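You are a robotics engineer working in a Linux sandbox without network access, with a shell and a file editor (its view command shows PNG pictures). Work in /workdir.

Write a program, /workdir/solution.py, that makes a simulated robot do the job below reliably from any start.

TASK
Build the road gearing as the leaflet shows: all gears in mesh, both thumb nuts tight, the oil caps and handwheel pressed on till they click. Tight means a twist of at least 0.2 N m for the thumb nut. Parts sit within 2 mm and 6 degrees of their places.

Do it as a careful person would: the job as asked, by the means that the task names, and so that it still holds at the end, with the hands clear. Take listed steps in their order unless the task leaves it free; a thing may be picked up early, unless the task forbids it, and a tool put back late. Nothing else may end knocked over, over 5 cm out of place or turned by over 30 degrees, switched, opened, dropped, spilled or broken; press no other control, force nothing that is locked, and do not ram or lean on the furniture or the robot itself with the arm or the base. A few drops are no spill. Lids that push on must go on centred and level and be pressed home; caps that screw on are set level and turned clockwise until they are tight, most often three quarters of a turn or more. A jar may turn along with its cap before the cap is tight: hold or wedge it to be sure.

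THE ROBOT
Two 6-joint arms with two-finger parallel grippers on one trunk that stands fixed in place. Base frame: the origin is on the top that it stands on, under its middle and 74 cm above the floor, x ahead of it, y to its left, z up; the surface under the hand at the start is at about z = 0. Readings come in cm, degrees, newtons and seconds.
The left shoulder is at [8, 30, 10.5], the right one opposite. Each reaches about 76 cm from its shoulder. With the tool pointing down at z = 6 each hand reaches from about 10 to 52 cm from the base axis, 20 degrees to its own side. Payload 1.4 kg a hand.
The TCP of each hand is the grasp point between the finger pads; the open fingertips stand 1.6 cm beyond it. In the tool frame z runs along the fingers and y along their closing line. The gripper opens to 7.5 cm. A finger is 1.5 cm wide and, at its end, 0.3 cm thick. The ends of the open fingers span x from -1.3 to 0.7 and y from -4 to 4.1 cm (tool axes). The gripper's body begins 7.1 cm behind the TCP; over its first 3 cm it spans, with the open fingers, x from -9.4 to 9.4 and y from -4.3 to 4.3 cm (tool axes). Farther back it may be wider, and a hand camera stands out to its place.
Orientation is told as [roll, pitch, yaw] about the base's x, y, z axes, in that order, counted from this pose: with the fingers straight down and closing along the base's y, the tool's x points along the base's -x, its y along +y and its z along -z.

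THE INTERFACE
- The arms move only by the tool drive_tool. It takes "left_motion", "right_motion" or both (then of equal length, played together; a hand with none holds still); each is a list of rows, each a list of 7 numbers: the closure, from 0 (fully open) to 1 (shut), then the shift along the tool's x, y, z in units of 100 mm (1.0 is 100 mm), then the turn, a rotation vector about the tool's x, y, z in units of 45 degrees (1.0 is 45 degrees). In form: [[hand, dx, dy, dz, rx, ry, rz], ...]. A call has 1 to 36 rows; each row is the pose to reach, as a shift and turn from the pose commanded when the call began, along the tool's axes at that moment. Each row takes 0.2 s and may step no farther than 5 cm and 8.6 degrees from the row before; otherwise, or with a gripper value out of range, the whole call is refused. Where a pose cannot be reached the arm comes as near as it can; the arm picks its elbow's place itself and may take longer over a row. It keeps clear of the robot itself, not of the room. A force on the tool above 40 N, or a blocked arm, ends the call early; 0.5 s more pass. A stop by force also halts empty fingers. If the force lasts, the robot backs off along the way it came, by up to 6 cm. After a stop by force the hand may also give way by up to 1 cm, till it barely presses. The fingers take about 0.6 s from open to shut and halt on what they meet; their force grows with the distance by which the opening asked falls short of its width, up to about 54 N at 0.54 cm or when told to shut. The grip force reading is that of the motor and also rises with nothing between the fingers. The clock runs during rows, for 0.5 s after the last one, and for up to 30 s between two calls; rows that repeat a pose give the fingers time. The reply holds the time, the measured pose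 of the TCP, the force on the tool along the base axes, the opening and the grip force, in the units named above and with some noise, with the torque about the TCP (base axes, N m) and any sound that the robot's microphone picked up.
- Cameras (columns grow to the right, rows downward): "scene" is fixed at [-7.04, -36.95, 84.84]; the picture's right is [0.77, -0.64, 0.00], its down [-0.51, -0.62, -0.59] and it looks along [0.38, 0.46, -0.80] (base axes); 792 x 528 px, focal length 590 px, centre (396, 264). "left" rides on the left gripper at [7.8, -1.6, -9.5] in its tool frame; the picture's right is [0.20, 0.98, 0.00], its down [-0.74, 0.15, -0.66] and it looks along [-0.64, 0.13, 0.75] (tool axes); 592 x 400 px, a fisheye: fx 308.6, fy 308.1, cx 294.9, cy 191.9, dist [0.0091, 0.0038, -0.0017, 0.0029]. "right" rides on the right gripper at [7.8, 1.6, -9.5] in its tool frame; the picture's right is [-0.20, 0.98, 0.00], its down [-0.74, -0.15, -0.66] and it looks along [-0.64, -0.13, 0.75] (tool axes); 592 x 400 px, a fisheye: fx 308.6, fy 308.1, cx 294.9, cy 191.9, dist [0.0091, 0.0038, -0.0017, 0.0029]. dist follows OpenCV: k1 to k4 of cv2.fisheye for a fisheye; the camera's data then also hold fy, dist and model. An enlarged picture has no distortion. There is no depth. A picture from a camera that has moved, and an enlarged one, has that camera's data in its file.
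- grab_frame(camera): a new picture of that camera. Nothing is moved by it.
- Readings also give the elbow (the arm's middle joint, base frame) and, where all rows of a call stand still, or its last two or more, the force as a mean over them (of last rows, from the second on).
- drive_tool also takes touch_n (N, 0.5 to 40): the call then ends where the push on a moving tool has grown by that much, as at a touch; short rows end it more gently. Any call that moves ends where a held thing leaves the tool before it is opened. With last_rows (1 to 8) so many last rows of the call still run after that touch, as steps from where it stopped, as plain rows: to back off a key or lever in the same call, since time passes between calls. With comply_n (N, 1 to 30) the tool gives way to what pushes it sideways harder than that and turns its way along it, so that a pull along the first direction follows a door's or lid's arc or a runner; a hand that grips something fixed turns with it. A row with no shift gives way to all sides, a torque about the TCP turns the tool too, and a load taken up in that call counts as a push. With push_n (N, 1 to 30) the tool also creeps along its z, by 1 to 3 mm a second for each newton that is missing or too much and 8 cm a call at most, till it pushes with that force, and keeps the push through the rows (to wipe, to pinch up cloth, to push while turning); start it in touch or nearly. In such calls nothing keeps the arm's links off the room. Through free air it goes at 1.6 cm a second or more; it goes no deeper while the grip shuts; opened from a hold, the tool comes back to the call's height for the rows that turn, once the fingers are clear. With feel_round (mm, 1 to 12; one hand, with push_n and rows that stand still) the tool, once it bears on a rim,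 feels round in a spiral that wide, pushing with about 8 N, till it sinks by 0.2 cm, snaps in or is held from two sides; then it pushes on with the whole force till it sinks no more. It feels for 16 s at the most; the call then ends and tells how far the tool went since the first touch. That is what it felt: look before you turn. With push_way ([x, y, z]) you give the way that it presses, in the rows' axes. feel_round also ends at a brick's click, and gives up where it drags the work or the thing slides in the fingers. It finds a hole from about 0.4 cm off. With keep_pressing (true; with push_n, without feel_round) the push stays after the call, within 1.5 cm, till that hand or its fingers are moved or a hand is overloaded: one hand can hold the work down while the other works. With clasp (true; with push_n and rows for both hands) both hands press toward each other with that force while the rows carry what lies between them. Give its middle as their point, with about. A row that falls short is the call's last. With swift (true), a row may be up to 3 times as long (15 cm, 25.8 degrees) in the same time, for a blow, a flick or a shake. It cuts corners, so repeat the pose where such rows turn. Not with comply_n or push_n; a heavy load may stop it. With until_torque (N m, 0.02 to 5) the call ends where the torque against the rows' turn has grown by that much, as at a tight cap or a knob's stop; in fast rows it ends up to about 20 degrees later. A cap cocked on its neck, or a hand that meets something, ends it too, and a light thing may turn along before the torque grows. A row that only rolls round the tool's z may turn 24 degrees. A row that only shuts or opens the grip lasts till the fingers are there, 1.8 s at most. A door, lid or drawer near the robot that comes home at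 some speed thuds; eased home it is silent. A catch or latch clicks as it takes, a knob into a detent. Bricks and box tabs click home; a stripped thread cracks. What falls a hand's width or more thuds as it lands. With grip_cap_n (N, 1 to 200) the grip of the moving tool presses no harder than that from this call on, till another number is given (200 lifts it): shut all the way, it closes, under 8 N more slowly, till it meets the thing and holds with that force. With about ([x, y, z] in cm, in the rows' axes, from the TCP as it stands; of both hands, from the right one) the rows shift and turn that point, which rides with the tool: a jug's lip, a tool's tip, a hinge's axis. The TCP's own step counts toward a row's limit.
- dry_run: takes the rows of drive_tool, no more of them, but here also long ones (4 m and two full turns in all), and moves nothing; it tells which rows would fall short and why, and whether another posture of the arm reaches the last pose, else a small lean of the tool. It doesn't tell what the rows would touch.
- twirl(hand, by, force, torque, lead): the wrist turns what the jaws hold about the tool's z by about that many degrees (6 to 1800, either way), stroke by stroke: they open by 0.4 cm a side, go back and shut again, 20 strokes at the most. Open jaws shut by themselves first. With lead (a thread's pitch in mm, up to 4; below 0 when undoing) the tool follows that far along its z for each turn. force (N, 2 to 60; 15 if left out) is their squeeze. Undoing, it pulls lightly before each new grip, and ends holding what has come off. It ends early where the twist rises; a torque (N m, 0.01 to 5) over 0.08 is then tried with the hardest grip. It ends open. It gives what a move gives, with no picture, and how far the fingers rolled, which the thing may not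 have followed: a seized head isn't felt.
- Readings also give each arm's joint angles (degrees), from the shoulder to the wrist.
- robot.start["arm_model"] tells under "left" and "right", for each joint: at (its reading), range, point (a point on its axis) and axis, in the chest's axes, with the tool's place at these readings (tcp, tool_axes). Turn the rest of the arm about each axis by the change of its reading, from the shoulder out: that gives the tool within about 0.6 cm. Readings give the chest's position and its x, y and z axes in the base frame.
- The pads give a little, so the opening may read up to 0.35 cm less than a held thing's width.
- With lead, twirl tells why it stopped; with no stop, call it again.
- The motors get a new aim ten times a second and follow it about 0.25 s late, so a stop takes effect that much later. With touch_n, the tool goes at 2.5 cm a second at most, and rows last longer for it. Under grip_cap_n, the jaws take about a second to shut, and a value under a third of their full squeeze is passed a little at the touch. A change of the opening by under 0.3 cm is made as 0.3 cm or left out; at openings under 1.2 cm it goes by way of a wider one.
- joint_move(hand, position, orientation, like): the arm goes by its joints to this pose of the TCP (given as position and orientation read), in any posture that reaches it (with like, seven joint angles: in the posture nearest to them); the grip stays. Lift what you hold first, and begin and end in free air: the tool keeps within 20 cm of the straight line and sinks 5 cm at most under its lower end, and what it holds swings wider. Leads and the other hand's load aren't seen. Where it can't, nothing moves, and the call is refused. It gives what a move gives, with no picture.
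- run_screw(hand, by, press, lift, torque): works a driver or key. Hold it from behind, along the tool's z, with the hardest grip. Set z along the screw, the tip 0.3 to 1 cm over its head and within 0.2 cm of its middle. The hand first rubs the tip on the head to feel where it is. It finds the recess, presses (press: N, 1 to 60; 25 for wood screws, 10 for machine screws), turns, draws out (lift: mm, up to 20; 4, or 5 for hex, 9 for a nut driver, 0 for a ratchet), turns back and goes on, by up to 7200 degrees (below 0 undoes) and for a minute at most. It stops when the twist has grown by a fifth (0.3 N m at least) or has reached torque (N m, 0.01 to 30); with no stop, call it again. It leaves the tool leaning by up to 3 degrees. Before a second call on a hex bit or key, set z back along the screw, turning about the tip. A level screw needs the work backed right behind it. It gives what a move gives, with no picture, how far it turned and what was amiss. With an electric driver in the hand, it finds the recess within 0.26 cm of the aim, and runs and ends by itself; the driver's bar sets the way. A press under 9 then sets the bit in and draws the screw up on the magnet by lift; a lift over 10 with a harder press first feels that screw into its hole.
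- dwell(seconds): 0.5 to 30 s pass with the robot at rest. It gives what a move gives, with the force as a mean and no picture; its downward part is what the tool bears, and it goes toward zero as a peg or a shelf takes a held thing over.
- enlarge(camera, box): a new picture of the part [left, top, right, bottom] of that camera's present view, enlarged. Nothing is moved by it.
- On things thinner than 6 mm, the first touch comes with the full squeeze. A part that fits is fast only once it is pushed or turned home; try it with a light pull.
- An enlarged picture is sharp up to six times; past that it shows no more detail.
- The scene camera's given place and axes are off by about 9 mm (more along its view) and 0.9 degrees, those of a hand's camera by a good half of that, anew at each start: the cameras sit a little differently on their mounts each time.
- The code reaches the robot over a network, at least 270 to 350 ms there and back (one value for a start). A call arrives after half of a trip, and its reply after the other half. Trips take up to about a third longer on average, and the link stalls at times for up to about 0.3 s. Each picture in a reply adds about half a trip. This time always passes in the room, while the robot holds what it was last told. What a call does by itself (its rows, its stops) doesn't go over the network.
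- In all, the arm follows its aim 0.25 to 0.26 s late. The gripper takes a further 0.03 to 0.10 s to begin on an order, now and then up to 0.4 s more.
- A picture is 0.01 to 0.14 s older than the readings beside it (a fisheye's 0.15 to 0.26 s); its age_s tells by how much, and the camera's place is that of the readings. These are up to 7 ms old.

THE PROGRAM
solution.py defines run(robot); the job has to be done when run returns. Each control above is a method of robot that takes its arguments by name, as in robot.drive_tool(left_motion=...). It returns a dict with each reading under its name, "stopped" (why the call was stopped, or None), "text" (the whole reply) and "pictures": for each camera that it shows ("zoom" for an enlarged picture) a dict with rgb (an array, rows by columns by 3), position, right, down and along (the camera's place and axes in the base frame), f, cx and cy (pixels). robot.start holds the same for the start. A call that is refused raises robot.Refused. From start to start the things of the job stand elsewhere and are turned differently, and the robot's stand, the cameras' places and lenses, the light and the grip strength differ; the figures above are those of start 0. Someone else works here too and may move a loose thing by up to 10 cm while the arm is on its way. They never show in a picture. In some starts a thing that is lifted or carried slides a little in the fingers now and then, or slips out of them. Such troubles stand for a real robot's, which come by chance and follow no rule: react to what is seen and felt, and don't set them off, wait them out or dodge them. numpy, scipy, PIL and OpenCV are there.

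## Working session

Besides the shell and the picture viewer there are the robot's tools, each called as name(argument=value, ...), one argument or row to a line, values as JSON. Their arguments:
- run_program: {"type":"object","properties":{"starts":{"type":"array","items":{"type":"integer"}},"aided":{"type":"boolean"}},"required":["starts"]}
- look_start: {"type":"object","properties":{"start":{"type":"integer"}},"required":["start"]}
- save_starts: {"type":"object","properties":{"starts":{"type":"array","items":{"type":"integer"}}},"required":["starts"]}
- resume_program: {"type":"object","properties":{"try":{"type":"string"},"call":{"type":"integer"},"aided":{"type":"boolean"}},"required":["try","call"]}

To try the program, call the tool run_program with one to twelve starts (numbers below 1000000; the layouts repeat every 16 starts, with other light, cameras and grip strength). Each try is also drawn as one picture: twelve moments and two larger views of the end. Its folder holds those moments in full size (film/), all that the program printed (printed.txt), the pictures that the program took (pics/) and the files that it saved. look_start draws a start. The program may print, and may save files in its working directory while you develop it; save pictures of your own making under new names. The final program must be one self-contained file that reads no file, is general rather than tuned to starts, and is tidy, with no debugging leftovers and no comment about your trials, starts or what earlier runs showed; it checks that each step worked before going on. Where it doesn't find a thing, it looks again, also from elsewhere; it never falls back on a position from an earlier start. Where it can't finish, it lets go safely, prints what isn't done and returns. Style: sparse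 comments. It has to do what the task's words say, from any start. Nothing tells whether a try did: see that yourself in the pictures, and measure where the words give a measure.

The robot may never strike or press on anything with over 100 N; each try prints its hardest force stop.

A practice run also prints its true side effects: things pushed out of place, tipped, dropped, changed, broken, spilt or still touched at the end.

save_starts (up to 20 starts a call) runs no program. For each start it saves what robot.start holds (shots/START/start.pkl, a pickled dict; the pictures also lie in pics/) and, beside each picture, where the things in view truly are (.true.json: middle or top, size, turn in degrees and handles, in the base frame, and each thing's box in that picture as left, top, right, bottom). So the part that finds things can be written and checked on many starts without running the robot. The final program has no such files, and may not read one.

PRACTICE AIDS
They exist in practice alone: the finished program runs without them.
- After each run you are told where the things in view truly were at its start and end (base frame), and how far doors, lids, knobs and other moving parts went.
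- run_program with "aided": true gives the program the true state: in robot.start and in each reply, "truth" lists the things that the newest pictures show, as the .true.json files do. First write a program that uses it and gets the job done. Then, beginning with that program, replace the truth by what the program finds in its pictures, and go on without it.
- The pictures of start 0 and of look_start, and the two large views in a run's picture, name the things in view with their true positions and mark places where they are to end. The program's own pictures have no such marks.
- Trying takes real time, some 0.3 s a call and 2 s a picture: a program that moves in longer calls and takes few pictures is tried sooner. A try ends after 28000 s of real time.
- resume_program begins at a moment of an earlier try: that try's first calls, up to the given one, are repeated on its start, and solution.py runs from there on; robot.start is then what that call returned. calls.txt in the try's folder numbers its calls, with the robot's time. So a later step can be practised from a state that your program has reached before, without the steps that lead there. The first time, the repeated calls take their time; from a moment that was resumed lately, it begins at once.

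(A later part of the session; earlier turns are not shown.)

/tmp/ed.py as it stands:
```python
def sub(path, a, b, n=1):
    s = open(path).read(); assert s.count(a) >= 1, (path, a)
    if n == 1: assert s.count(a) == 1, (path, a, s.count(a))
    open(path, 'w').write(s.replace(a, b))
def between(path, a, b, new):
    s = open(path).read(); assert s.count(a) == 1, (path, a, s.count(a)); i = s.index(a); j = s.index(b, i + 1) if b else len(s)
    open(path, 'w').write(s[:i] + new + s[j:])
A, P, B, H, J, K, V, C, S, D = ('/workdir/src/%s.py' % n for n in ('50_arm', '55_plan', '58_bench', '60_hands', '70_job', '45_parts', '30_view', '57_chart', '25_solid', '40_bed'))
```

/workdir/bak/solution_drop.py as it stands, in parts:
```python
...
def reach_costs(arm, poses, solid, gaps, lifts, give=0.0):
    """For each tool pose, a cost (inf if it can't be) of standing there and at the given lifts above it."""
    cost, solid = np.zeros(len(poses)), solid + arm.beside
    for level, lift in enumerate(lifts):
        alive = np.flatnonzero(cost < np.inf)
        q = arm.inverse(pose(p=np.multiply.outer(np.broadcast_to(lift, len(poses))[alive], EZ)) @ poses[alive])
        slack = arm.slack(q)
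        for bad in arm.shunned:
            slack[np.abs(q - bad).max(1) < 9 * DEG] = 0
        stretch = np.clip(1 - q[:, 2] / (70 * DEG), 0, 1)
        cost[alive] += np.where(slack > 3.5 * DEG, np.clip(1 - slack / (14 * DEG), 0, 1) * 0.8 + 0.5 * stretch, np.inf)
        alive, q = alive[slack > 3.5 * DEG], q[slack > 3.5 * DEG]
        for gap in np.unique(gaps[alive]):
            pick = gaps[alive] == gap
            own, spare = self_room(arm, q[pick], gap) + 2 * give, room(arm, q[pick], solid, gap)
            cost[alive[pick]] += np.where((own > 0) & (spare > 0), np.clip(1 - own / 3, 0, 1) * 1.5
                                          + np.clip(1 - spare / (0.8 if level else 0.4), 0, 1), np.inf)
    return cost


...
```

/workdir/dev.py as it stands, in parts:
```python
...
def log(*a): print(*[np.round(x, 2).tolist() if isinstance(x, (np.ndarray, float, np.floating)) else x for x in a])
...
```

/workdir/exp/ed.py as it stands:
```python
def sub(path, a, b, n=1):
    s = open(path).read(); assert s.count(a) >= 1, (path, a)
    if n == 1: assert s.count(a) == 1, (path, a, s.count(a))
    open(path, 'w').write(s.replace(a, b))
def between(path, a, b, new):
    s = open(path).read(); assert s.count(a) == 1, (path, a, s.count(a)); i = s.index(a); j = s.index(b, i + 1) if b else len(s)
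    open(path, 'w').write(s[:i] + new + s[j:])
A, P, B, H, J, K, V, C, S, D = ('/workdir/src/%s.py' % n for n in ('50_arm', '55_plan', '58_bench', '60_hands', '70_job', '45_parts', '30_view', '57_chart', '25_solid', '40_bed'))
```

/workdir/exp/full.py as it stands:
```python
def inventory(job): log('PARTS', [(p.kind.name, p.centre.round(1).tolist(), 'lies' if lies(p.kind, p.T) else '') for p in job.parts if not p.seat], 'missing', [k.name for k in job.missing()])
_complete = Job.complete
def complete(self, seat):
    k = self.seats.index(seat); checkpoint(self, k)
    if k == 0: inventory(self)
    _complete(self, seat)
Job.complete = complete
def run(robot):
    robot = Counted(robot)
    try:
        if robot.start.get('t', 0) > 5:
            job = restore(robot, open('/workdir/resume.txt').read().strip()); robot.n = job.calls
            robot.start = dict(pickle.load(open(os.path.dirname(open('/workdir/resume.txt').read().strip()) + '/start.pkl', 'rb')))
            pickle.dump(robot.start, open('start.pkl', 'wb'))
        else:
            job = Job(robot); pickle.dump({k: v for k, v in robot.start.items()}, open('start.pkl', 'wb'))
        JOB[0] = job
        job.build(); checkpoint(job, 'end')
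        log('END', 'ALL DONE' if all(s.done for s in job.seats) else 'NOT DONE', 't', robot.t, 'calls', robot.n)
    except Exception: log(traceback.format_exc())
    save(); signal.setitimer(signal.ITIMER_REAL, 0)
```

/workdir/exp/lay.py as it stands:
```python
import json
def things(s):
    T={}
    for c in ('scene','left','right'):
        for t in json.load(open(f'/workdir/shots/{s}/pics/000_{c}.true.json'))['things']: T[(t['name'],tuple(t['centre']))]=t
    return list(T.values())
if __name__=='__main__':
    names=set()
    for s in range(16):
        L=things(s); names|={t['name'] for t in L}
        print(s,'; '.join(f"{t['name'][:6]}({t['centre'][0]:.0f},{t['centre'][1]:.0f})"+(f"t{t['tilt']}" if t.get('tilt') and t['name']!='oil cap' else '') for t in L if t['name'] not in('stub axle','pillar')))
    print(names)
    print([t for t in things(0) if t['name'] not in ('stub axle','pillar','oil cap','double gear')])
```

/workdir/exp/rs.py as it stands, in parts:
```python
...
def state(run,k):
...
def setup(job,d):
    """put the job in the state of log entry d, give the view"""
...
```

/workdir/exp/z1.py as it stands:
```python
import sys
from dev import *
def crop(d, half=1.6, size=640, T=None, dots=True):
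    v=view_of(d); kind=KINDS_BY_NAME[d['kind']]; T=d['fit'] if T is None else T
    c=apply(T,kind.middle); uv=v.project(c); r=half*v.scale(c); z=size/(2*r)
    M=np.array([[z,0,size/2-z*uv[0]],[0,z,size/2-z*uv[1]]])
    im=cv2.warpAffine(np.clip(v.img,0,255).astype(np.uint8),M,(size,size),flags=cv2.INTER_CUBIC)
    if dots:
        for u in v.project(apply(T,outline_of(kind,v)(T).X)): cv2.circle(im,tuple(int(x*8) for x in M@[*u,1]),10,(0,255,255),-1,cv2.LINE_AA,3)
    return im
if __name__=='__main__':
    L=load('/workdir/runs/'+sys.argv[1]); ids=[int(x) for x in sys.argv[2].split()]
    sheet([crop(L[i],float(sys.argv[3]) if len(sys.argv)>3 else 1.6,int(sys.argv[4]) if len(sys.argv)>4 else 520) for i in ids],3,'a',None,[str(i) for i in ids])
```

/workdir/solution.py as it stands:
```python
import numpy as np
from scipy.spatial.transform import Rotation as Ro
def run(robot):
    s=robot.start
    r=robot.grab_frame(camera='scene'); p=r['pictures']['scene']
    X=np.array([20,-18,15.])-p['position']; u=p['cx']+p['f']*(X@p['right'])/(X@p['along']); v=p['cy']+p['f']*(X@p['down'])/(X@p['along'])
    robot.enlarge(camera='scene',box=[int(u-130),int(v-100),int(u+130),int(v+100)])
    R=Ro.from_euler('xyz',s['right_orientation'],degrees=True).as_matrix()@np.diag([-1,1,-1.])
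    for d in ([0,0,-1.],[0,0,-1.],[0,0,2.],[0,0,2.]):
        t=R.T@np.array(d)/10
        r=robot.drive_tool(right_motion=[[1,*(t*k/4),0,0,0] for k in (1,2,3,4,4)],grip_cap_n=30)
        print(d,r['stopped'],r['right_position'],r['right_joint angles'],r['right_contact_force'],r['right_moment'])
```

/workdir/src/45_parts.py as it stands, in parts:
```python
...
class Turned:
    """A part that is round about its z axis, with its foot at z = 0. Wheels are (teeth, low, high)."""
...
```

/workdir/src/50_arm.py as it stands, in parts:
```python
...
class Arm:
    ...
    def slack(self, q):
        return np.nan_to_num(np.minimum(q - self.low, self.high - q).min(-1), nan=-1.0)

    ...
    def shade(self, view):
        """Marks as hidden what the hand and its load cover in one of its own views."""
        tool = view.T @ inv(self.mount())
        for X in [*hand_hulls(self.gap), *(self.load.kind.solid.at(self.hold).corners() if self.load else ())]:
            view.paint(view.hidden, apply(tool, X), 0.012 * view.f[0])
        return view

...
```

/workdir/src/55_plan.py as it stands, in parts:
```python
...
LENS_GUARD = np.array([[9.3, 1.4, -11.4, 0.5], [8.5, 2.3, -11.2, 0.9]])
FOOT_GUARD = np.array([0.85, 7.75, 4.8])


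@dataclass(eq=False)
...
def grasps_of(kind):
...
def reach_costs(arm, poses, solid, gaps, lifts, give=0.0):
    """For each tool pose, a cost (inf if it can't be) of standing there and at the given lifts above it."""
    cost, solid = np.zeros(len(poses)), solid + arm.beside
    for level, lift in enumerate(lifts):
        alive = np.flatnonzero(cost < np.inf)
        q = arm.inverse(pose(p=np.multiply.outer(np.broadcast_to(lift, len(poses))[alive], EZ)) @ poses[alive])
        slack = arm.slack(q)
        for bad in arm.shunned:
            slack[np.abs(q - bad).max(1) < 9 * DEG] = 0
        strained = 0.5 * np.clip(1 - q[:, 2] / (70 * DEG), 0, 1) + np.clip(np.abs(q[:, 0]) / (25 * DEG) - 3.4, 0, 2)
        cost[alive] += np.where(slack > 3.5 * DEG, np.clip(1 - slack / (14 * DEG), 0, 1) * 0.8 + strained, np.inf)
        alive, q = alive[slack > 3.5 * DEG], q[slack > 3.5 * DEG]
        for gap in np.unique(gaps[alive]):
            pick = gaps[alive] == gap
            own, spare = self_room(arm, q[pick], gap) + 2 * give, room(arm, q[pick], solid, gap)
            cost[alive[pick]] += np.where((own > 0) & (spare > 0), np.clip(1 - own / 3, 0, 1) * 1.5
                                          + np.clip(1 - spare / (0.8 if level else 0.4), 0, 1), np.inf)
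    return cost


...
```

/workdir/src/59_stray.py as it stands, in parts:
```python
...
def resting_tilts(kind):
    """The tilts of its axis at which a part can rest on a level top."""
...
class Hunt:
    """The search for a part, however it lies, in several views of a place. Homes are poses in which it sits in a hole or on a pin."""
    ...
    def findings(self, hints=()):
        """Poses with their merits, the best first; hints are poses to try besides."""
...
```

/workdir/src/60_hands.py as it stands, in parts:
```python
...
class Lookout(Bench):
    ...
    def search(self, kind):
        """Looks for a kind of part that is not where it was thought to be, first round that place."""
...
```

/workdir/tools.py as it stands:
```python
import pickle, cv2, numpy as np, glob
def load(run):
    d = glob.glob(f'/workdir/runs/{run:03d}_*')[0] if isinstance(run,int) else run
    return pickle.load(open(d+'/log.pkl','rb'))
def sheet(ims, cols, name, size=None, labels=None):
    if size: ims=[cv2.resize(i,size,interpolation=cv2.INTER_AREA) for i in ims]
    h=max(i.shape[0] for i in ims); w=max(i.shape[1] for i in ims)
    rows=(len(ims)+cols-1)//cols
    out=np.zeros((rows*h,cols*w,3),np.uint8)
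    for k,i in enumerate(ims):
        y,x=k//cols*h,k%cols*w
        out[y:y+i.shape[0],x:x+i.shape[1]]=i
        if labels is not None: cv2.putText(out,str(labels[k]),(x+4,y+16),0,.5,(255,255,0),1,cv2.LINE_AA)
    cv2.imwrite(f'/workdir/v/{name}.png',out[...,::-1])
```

View /workdir/v/a.png

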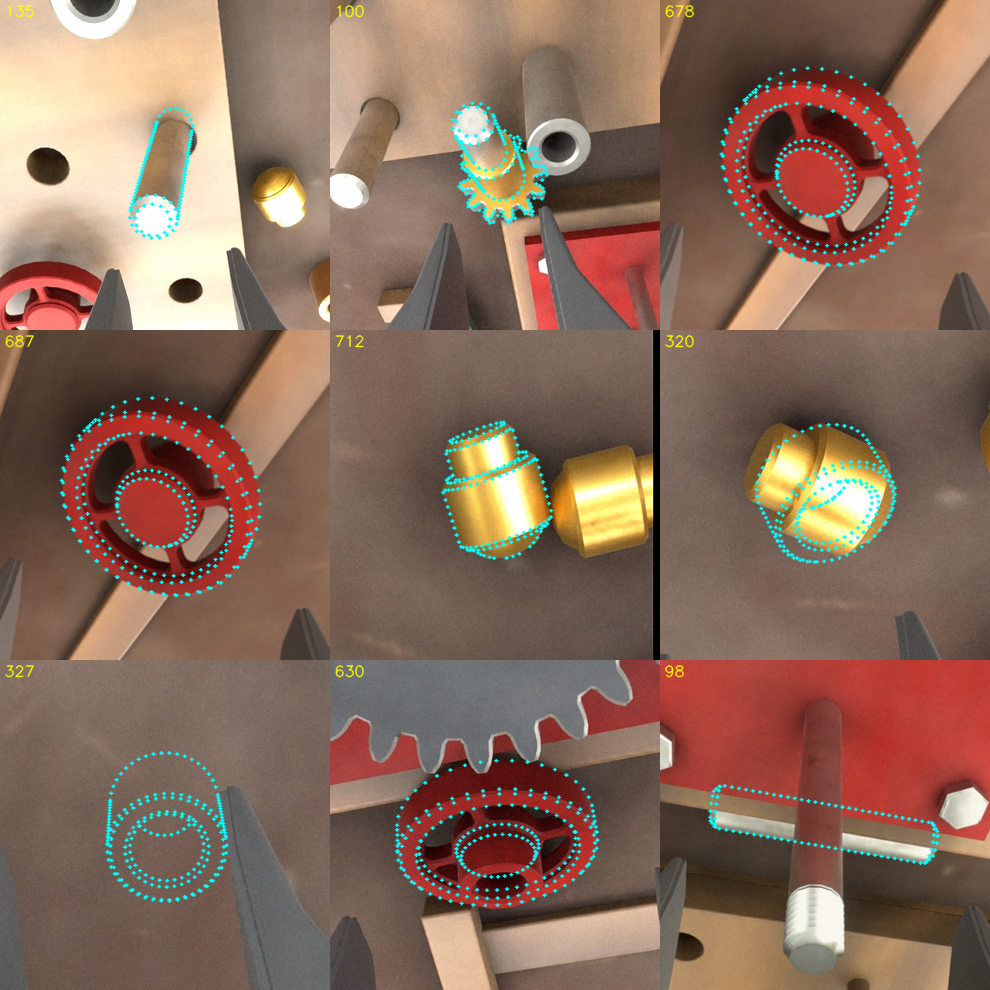

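```bash
cd /workdir; grep -B4 "EXAMINE handwheel.*found" runs/025_start{1,11,15}/log.txt | grep -E "hunt|EXAM" | cut -c1-130 | sed 's/runs.025_start//; s/.log.txt//' | paste -sd' ' | sed 's/True\|False/&\n/g' | sed 's/[0-9]*-   //g'; cat > exp/g4.py <<'EOF'
from rs import *
import z1, time, re
ims=[];lab=[]
for run in ('025_start15','025_start1','025_start11'):
    job=state(run,0); L=load('/workdir/runs/'+run); lines=open(f'/workdir/runs/{run}/log.txt').read().split('\n')
    for k,l in enumerate(lines):
        if l.startswith('EXAMINE handwheel') and 'found' in l:
            ids=[int(x.split('#')[1].split()[0]) for x in lines[k-3:k] if 'hunt' in x]
            target=np.array(eval(re.search(r'\[.*?\]',l).group()))
            views=[]
            for i in ids:
                v=setup(job,L[i]); v.arm.shade(v); views.append(v)
            job.parts=[p for p in job.parts if p.kind is not WHEEL]
            h=Hunt(job,views,WHEEL,target,5); f=h.findings()
            print(run,ids,[(round(m,2),round(np.arccos(T[2,2].clip(-1,1))/DEG)) for m,T in f[:5]])
            ims.append(z1.crop(L[ids[0]],3.5,330,f[0][1])); lab.append(str(ids[0]))
sheet(ims,4,'a',None,lab)
EOF
./py exp/g4.py
```

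```text
#627 hunt #628 hunt #629 hunt 15:EXAMINE handwheel [6.85, -8.18, 1.81] found 1.24 [6.74, -8.08, 1.3] tilt 31.42 False
 #655 hunt #656 hunt #657 hunt 15:EXAMINE handwheel [23.11, 5.15, 0.49] found 0.96 [25.39, 5.3, 1.94] tilt 56.02 False
 #675 hunt #676 hunt #677 hunt 15:EXAMINE handwheel [9.47, 3.61, 0.95] found 1.45 [9.64, 3.79, 0.92] tilt 0.0 True
 #684 hunt #685 hunt #686 hunt 15:EXAMINE handwheel [9.44, 3.71, 0.94] found 1.42 [9.66, 3.74, 0.92] tilt 0.0 True
 #696 hunt #697 hunt #698 hunt 15:EXAMINE handwheel [-14.37, 1.46, 0.89] found 1.68 [-14.28, 1.47, 0.92] tilt 0.0 True

025_start15 [627, 628, 629] [(np.float64(1.15), 31), (np.float64(1.14), 31), (np.float64(1.08), 147), (np.float64(1.07), 146), (np.float64(0.63), 47)]
025_start15 [655, 656, 657] [(np.float64(0.99), 124), (np.float64(0.97), 124), (np.float64(0.88), 56), (np.float64(0.79), 56), (np.float64(0.64), 143)]
025_start15 [675, 676, 677] [(np.float64(1.35), 12), (np.float64(1.31), 19), (np.float64(1.12), 167), (np.float64(1.01), 160), (np.float64(0.97), 39)]
025_start15 [684, 685, 686] [(np.float64(1.34), 16), (np.float64(1.32), 18), (np.float64(1.1), 162), (np.float64(1.08), 28), (np.float64(1.08), 24)]
025_start15 [696, 697, 698] [(np.float64(1.59), 0), (np.float64(1.58), 1), (np.float64(1.34), 6), (np.float64(1.07), 179), (np.float64(1.05), 179)]
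```

View /workdir/v/a.png

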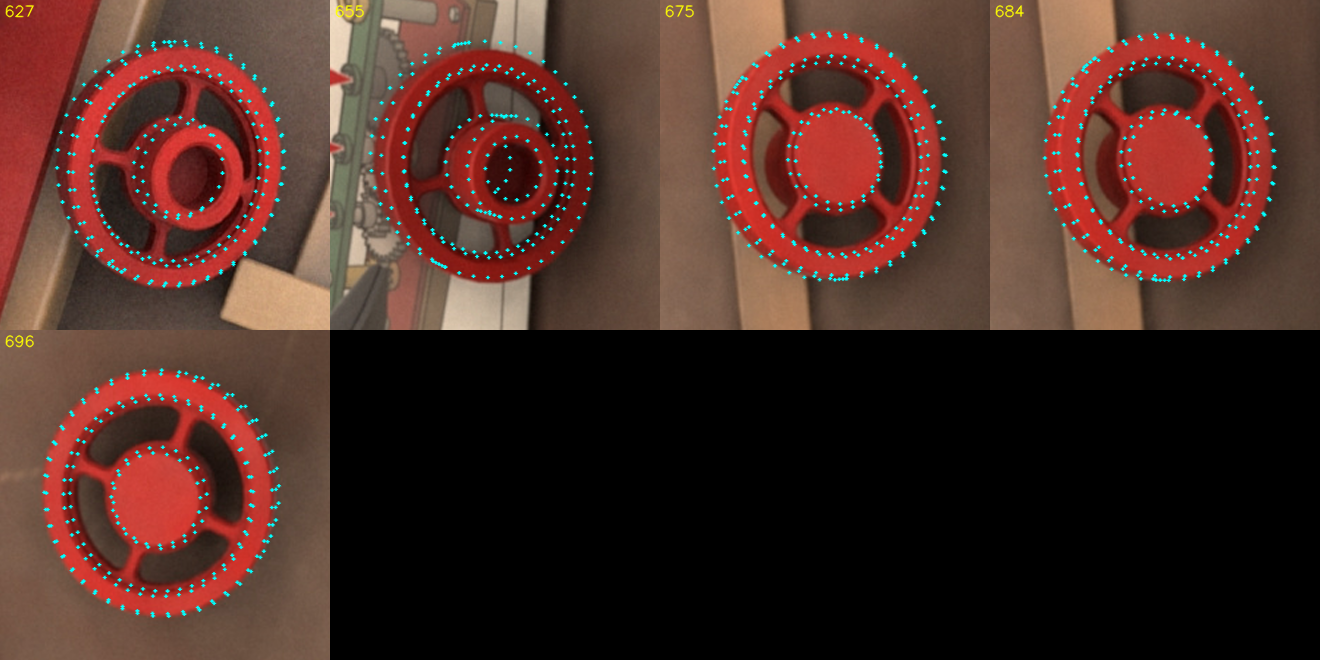

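```bash
cd /workdir; ./py - <<'EOF'
from ed import *
between(K,"WHEEL = Turned(","BRIDGE, BLOCK =","""WHEEL = Turned('handwheel', 'red', [(0.62, 0.08), (0.7, 0), (0.94, 0), (1, 0.06), (1, 1.2), (1.89, 1.2), (1.96, 1), (2.33, 1), (2.4, 1.07), (2.4, 1.77),
                                    (2.33, 1.84), (1.96, 1.84), (1.89, 1.63), (1, 1.63), (0.9, 1.84), (0, 1.84), (0, 1.5), (0.62, 1.5)], [1.5])
""")
EOF
./py exp/g4.py | sed 's/np.float64//g'; ./py -c "
from dev import *
print(WHEEL.drums, resting_tilts(WHEEL)/DEG, len(grasps_of(WHEEL).G))"
```

```text
025_start15 [627, 628, 629] [((1.22), 150), ((1.2), 150), ((1.07), 30), ((1.06), 30), ((0.91), 35)]
025_start15 [655, 656, 657] [((1.07), 124), ((1.07), 124), ((0.76), 56), ((0.73), 56), ((0.57), 42)]
025_start15 [675, 676, 677] [((1.27), 12), ((1.26), 15), ((1.08), 162), ((0.95), 32), ((0.95), 166)]
025_start15 [684, 685, 686] [((1.27), 15), ((1.25), 19), ((1.09), 165), ((0.99), 28), ((0.93), 168)]
025_start15 [696, 697, 698] [((1.49), 1), ((1.49), 0), ((0.98), 178), ((0.92), 25), ((0.92), 19)]
[(1, 0, 1.2), (2.4, 1.07, np.float64(1.84)), (1, 1.63, np.float64(1.84))] [  0.  90. 180.] 93
```

```bash
cd /workdir; for d in runs/02[235]_start*; do echo -n "$d: "; grep -E "^  tighten|^SCREW" $d/log.txt | ./py -c "
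import sys,re
out=[]
for l in sys.stdin:
    if l.startswith('SCREW'): out.append('|')
    else:
        v=[float(x) for x in re.findall(r'-?[0-9.]+',l)]; out.append(f'{v[2]:.2f}'); g=v[3]
print(' '.join(out), g if out else '')"; done; ./py exp/su.py 2>/dev/null | head -3; cat exp/su.py | head -30
```

```text
runs/022_start0: | 0.19 0.23 0.35 0.43 | 0.19 0.29 0.36 0.44 54.5
runs/022_start10: | 0.22 0.28 0.27 0.34 0.42 | 0.29 0.39 56.9
runs/022_start6:  
runs/022_start7: | 0.18 0.22 0.14 0.08 0.26 0.33 0.38 | 0.19 0.26 0.31 0.23 0.11 0.17 0.27 0.36 51.4
runs/023_start10: | 0.09 0.22 0.24 0.30 0.33 0.45 | 0.27 0.37 0.41 57.0
runs/023_start3: | 0.24 0.33 0.38 | 0.20 0.16 0.29 0.35 0.44 53.8
runs/023_start6:  
runs/023_start7: | 0.21 0.18 0.06 0.17 0.25 0.28 0.32 0.29 | 0.12 0.14 0.22 0.25 0.32 0.36 0.33 0.22 52.1
runs/025_start1: | 0.26 0.20 0.19 0.16 0.28 0.36 0.38 | 0.14 0.20 0.22 0.27 0.34 0.45 51.0
runs/025_start11: | 0.17 0.26 0.32 0.36 0.29 0.24 0.21 0.47 | 0.21 0.26 0.36 0.45 50.0
runs/025_start14:  
runs/025_start15: | 0.16 0.29 0.31 0.39 | 0.22 0.28 0.34 0.41 54.0
import sys,re
for run in sys.argv[1:]:
    out=[];cur=None
    for l in open(f'/workdir/runs/{run}/log.txt'):
        w=l.split()
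        if not w: continue
        if w[0] in('MOUNT','RELAY','SCREW','PRESS'):
            cur=[w[0][0]+':'+(w[1][:4] if w[0]!='SCREW' else ''),[]]; out.append(cur)
        elif w[0]=='TROUBLE': out.append(['\n  !'+' '.join(w[1:]).split('[')[0][4:].strip()+'\n ',[]])
        elif cur and w[0]=='hold': cur[1].append(' h%d'%round(100*float(w[1])))
        elif cur and w[0] in('lower','peck','stroke','thread','lean'): cur[1].append(w[0][0] if w[0]!='lean' else '.')
        elif cur and w[0]=='placed': cur[1].append(' P%d'%round(100*float(w[-1])))
        elif w[0] in('END','WATCHDOG'): out.append([l.strip(),[]])
    print('==',run,' | '.join(a+''.join(b) for a,b in out))
```

```bash
cd /workdir; ./mk exp/full.py
(timeout 560 ./py exp/t1.py 0 1 2 4 5 6 8 9 > /tmp/m1.txt 2>&1 &  timeout 560 ./py exp/t1.py 3 7 10 11 12 13 14 15 > /tmp/m2.txt 2>&1; wait); cut -c1-150 /tmp/m1.txt /tmp/m2.txt | tail -40
```

```text
relays 4
RESCUE 0.0 oil cap opening 2.4 width 1.7
END ALL DONE t 1551.8 calls 654
== start 8 25
relays 3
RESCUE 0.0 oil cap opening 3.0 width 1.7
END ALL DONE t 1487.8 calls 632
== start 9 26
relays 2
RESCUE 0.0 oil cap opening 2.4 width 1.7
END ALL DONE t 1460.9 calls 623
== start 3 21
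relays 1
END ALL DONE t 1358.1 calls 589
== start 7 26
relays 2
END ALL DONE t 1417.1 calls 617
== start 10 27
relays 2
RESCUE 0.3 oil cap opening 2.2 width 1.7
END ALL DONE t 1428.2 calls 618
== start 11 7
Traceback (most recent call last):
relays 1
    E=np.array([arm.q,goal]); log('WHY route',arm.name,E/DEG,arm.forward(goal)[:3,3],'room',room(arm,E,solid,max(arm.gap,arm.opening),True),'own',self
== start 12 24
relays 3
END ALL DONE t 1446.8 calls 632
== start 13 22
relays 2
RESCUE 0.0 oil cap opening 2.6 width 1.7
END ALL DONE t 1438.1 calls 619
== start 14 28
relays 4
RESCUE 0.0 short spacer opening 2.8 width 2
RESCUE 0.0 oil cap opening 3.0 width 1.7
END ALL DONE t 1475.7 calls 639
== start 15 22
relays 3
END ALL DONE t 1457.3 calls 627
```

```bash
cd /workdir; grep -c "ALL DONE" /tmp/m1.txt; grep -A3 "== start 11" /tmp/m2.txt | cut -c1-400; grep -n "WHY" exp/t1.py | cut -c1-420; ./py exp/t1.py 11 2>&1 | tail -12 | cut -c1-250
```

```text
8
== start 11 7
Traceback (most recent call last):
relays 1
    E=np.array([arm.q,goal]); log('WHY route',arm.name,E/DEG,arm.forward(goal)[:3,3],'room',room(arm,E,solid,max(arm.gap,arm.opening),True),'own',self_room(arm,
77:            log('WHY',p.kind.name,p.centre,'axis',p.T[:3,2],'takes',[(w.arm.name,sorted(set(g.pitch[w.cost<np.inf].tolist()))) for w in self.takes(p,so)],'puts',[(a.name,sorted(set(g.pitch[way_to_hold(a,p.kind,seat.T,so,seat.entry-seat.z+1.5,.8).cost<np.inf].tolist()))) for a in self.arms])
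84:        E=np.array([arm.q,goal]); log('WHY route',arm.name,E/DEG,arm.forward(goal)[:3,3],'room',room(arm,E,solid,max(arm.gap,arm.opening),True),'own',self_room(arm,E),'slack',arm.slack(E)/DEG)
92:    os.system("grep -E -A14 'TROUBLE.*Traceback|^Traceback|WATCHDOG' log.txt | grep -v '^  ' | head -5; echo relays $(grep -c RELAY log.txt); grep -E 'RESCUE|TROUBLE|EXIT|END|WHY' log.txt | uniq | head -5 | cut -c1-160")
== start 11 6
Traceback (most recent call last):
relays 1
    E=np.array([arm.q,goal]); log('WHY route',arm.name,E/DEG,arm.forward(goal)[:3,3],'room',room(arm,E,solid,max(arm.gap,arm.opening),True),'own',self_room(arm,
```

```bash
cd /workdir; sed -n 66,95p exp/t1.py | cut -c1-200; f=$(find /tmp /workdir -name log.txt -mmin -3 | head -1); echo $f; grep -v "^  " $f | tail -8 | cut -c1-250; tail -8 $f | cut -c1-200
```

```text
Job.screw=screw
_lean=Arm.lean
def lean(self,q,p,f): self.clicked=max(f)>3; return _lean(self,q,p,np.multiply(f,.1 if max(f)>3 else .7))
Arm.lean=lean
_plan=Hands.plan
def plan(self,parts,seat):
    r=_plan(self,parts,seat)
    if r is None:
        Pk(open(f'/tmp/noplan_{S}.pkl','wb')).dump(self)
        for p in parts:
            g=grasps_of(p.kind); so=self.solid(p)
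            log('WHY',p.kind.name,p.centre,'axis',p.T[:3,2],'takes',[(w.arm.name,sorted(set(g.pitch[w.cost<np.inf].tolist()))) for w in self.takes(p,so)],'puts',[(a.name,sorted(set(g.pitch[way_to_hold
    return r
Hands.plan=plan
_fr=find_route
def find_route(arm,goal,solid,margin=1.3):
    r=_fr(arm,goal,solid,margin)
    if r is None:
        E=np.array([arm.q,goal]); log('WHY route',arm.name,E/DEG,arm.forward(goal)[:3,3],'room',room(arm,E,solid,max(arm.gap,arm.opening),True),'own',self_room(arm,E),'slack',arm.slack(E)/DEG)
        Pk(open(f'/tmp/noroute_{S}.pkl','wb')).dump((arm,goal,solid,margin))
    return r
for S in map(int,sys.argv[1:]):
    open('log.txt','w').close(); t=time.time()
    try: run(make(G,S))
    except SystemExit as e: log('EXIT',e)
    os.system(f'cp log.txt /tmp/mock_{S}.txt'); print('== start',S,round(time.time()-t),flush=True)
    os.system("grep -E -A14 'TROUBLE.*Traceback|^Traceback|WATCHDOG' log.txt | grep -v '^  ' | head -5; echo relays $(grep -c RELAY log.txt); grep -E 'RESCUE|TROUBLE|EXIT|END|WHY' log.txt | uniq | hea
/tmp/mk3636/log.txt
PRESS oil cap left 1.98 t 1258.4
MOUNT oil cap -2.05 left cost 6.54 from [18.87, 20.51, 0.85] to [0.0, -2.05, 8.73] slant [36.0, 54.0] t 1283.1
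PRESS oil cap right 1.97 t 1318.9
RESCUE 0.0 oil cap opening 2.4 width 1.7
RELAY oil cap -7.15 right cost 2.24 from [-6.8, -11.95, 0.9] to [17.55, 4.05, 0.85] slant [9.13, 11.48] t 1346.4
MOUNT oil cap -7.15 left cost 6.02 from [17.0, 4.99, 0.85] to [0.0, -7.15, 8.73] slant [42.0, 48.0] t 1383.6
PRESS oil cap right 1.75 t 1429.1
END ALL DONE t 1460.9 calls 623
  peck [0.12, 0.32, -1.15] [-0.4, 0.3, 0.2]
  lower [0.0, 0.0, -0.26] F [-0.4, 0.3, 0.2] M [0.0, 0.0, 0.0]
  hold 0.6 foot [0.0, 0.0, 0.0] turn [0.0, 0.0, 0.0]
  placed [0.0, 0.0, 0.0] tilt 0.0 0.6
PRESS oil cap right 1.75 t 1429.1
  lean 4 [0.0, -0.01, -0.29] [-0.9, -0.1, 0.0] True
  placed [0.0, 0.0, 0.0] tilt 0.0 0.6
END ALL DONE t 1460.9 calls 623find: ‘/tmp/bash_tool_1ae5eeca-6cc5-40e0-a49b-296fc5ef16f7’: Permission denied
find: ‘/tmp/line_io_timeout_responses/own’: Permission denied
```

```bash
cd /workdir; sed -i "s/'own',self_room(arm,E),/'own',self_room(arm,E,arm.gap),/" exp/t1.py; ./py exp/t1.py 11 2>&1 | tail -6 | cut -c1-250; grep -B4 -A6 "WHY" /tmp/mock_11.txt | grep -v "^  " | cut -c1-330
```

```text
relays 6
WHY route right [[63.39, 3.14, 121.25, 65.85, 11.43, -47.28], [133.85, 1.57, 132.41, 65.34, -30.99, 55.74]] [-21.91, -10.03, 6.34] room [2.24, 3.5] own [3.62, 0
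TROUBLE there is no clear way for the right arm  ['advance:2515', 'fetch:51', 'fetch:2301', 'go:1783']
WHY route right [[63.39, 3.14, 121.25, 65.85, 11.43, -47.28], [127.09, -7.16, 133.0, 63.66, -22.14, 66.05]] [-21.66, -9.97, 6.51] room [2.24, 3.5] own [3.62, 0.
TROUBLE there is no clear way for the right arm  ['advance:2515', 'fetch:51', 'fetch:2301', 'go:1783']
RESCUE 0.0 pinion shaft opening 2.4 width 1.8
INVENTED oil cap
PARTS [('pinion shaft', [-18.6, -9.1, 1.4], 'lies'), ('short spacer', [10.8, 19.8, 0.5], ''), ('tall spacer', [15.5, 8.0, 1.0], ''), ('double gear', [-20.9, 13.4, 1.6], ''), ('double gear', [16.6, 31.4, 1.6], ''), ('final drive gear', [-14.4, -4.2, 1.1], ''), ('bearing bridge', [9.1, -2.7, 0.4], 'lies'), ('thumb nut', [-9.8, -18
RELAY pinion shaft 8.14 right cost 8.62 from [-18.61, -9.15, 1.45] to [-10.0, 5.0, 0.0] slant [36.0, 66.0] t 14.0
WHY route right [[63.39, 3.14, 121.25, 65.85, 11.43, -47.28], [133.85, 1.57, 132.41, 65.34, -30.99, 55.74]] [-21.91, -10.03, 6.34] room [2.24, 3.5] own [3.62, 0.78] slack [22.15, 22.66]
TROUBLE there is no clear way for the right arm  ['advance:2515', 'fetch:51', 'fetch:2301', 'go:1783']
RELAY pinion shaft 8.14 right cost 11.93 from [-18.61, -9.15, 1.45] to [19.31, -6.07, 2.24] slant [24.0, 23.7] t 14.0
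WHY route right [[63.39, 3.14, 121.25, 65.85, 11.43, -47.28], [127.09, -7.16, 133.0, 63.66, -22.14, 66.05]] [-21.66, -9.97, 6.51] room [2.24, 3.5] own [3.62, 0.83] slack [22.15, 24.34]
TROUBLE there is no clear way for the right arm  ['advance:2515', 'fetch:51', 'fetch:2301', 'go:1783']
RESCUE 0.0 pinion shaft opening 2.4 width 1.8
RELAY pinion shaft 8.14 right cost 0.78 from [-18.61, -9.15, 1.45] to [16.31, -3.07, 2.24] slant [3.13, 2.39] t 14.0
```

```bash
cd /workdir; ./py - <<'EOF'
from ed import *
sub(P,"""        for bad in arm.shunned:
            slack[np.abs(q - bad).max(1) < 9 * DEG] = 0
""","""        slack[q[:, 0] * np.sign(arm.root[1, 3]) < -PAST_MAST] = 0
        for bad in arm.shunned:
            slack[np.abs(q - bad).max(1) < 9 * DEG] = 0
""")
sub(P,"FOOT_GUARD = np.array([0.85, 7.75, 4.8])\n","FOOT_GUARD = np.array([0.85, 7.75, 4.8])\nPAST_MAST = 102 * DEG\n")
sub(P,"""        strained = 0.5 * np.clip(1 - q[:, 2] / (70 * DEG), 0, 1) + np.clip(np.abs(q[:, 0]) / (25 * DEG) - 3.4, 0, 2)
        cost[alive] += np.where(slack > 3.5 * DEG, np.clip(1 - slack / (14 * DEG), 0, 1) * 0.8 + strained, np.inf)""",
"""        stretch = np.clip(1 - q[:, 2] / (70 * DEG), 0, 1)
        cost[alive] += np.where(slack > 3.5 * DEG, np.clip(1 - slack / (14 * DEG), 0, 1) * 0.8 + 0.5 * stretch, np.inf)""")
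EOF
./mk exp/full.py
(timeout 560 ./py exp/t1.py 0 1 2 4 5 6 8 9 > /tmp/m1.txt 2>&1 &  timeout 560 ./py exp/t1.py 3 7 10 11 12 13 14 15 > /tmp/m2.txt 2>&1; wait); cat /tmp/m1.txt /tmp/m2.txt | cut -c1-70 | paste -sd' ' | sed 's/== /\n/g' | sed 's/RESCUE/R/g; s/ opening [0-9.]* width [0-9.]*//g' | cut -c1-170
```

```text
start 0 22 relays 1 END ALL DONE t 1374.4 calls 602 
start 1 20 relays 1 END ALL DONE t 1404.6 calls 602 
start 2 22 relays 2 R 0.0 oil cap END ALL DONE t 1408.7 calls 609 
start 4 26 relays 3 R 0.0 oil cap END ALL DONE t 1481.1 calls 639 
start 5 18 relays 1 R 0.0 oil cap END ALL DONE t 1374.2 calls 588 
start 6 22 relays 5 R 0.0 oil cap END ALL DONE t 1573.8 calls 666 
start 8 18 relays 3 R 0.0 oil cap END ALL DONE t 1487.8 calls 632 
start 9 19 relays 2 R 0.0 oil cap END ALL DONE t 1460.9 calls 623 
start 3 21 relays 1 END ALL DONE t 1358.1 calls 589 
start 7 26 relays 2 END ALL DONE t 1417.1 calls 617 
start 10 27 relays 2 R 0.3 oil cap END ALL DONE t 1428.2 calls 618 
start 11 21 relays 4 R 0.0 pinion shaft R 0.0 oil cap END ALL DONE t 1500.3 calls 655 
start 12 17 relays 3 END ALL DONE t 1446.8 calls 632 
start 13 16 relays 2 R 0.0 oil cap END ALL DONE t 1438.1 calls 619 
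start 14 19 relays 4 R 0.0 short spacer R 0.0 oil cap END ALL DONE t 1475.7 calls 639 
start 15 16 relays 3 END ALL DONE t 1457.3 calls 627
```

```bash
cd /workdir; rm -rf bak/src_h; cp -r src bak/src_h; tail -5 solution.py | cut -c1-80; grep -c DROP solution.py
```

```text
        JOB[0] = job
        job.build(); checkpoint(job, 'end')
        log('END', 'ALL DONE' if all(s.done for s in job.seats) else 'NOT DONE',
    except Exception: log(traceback.format_exc())
    save(); signal.setitimer(signal.ITIMER_REAL, 0)
0
```

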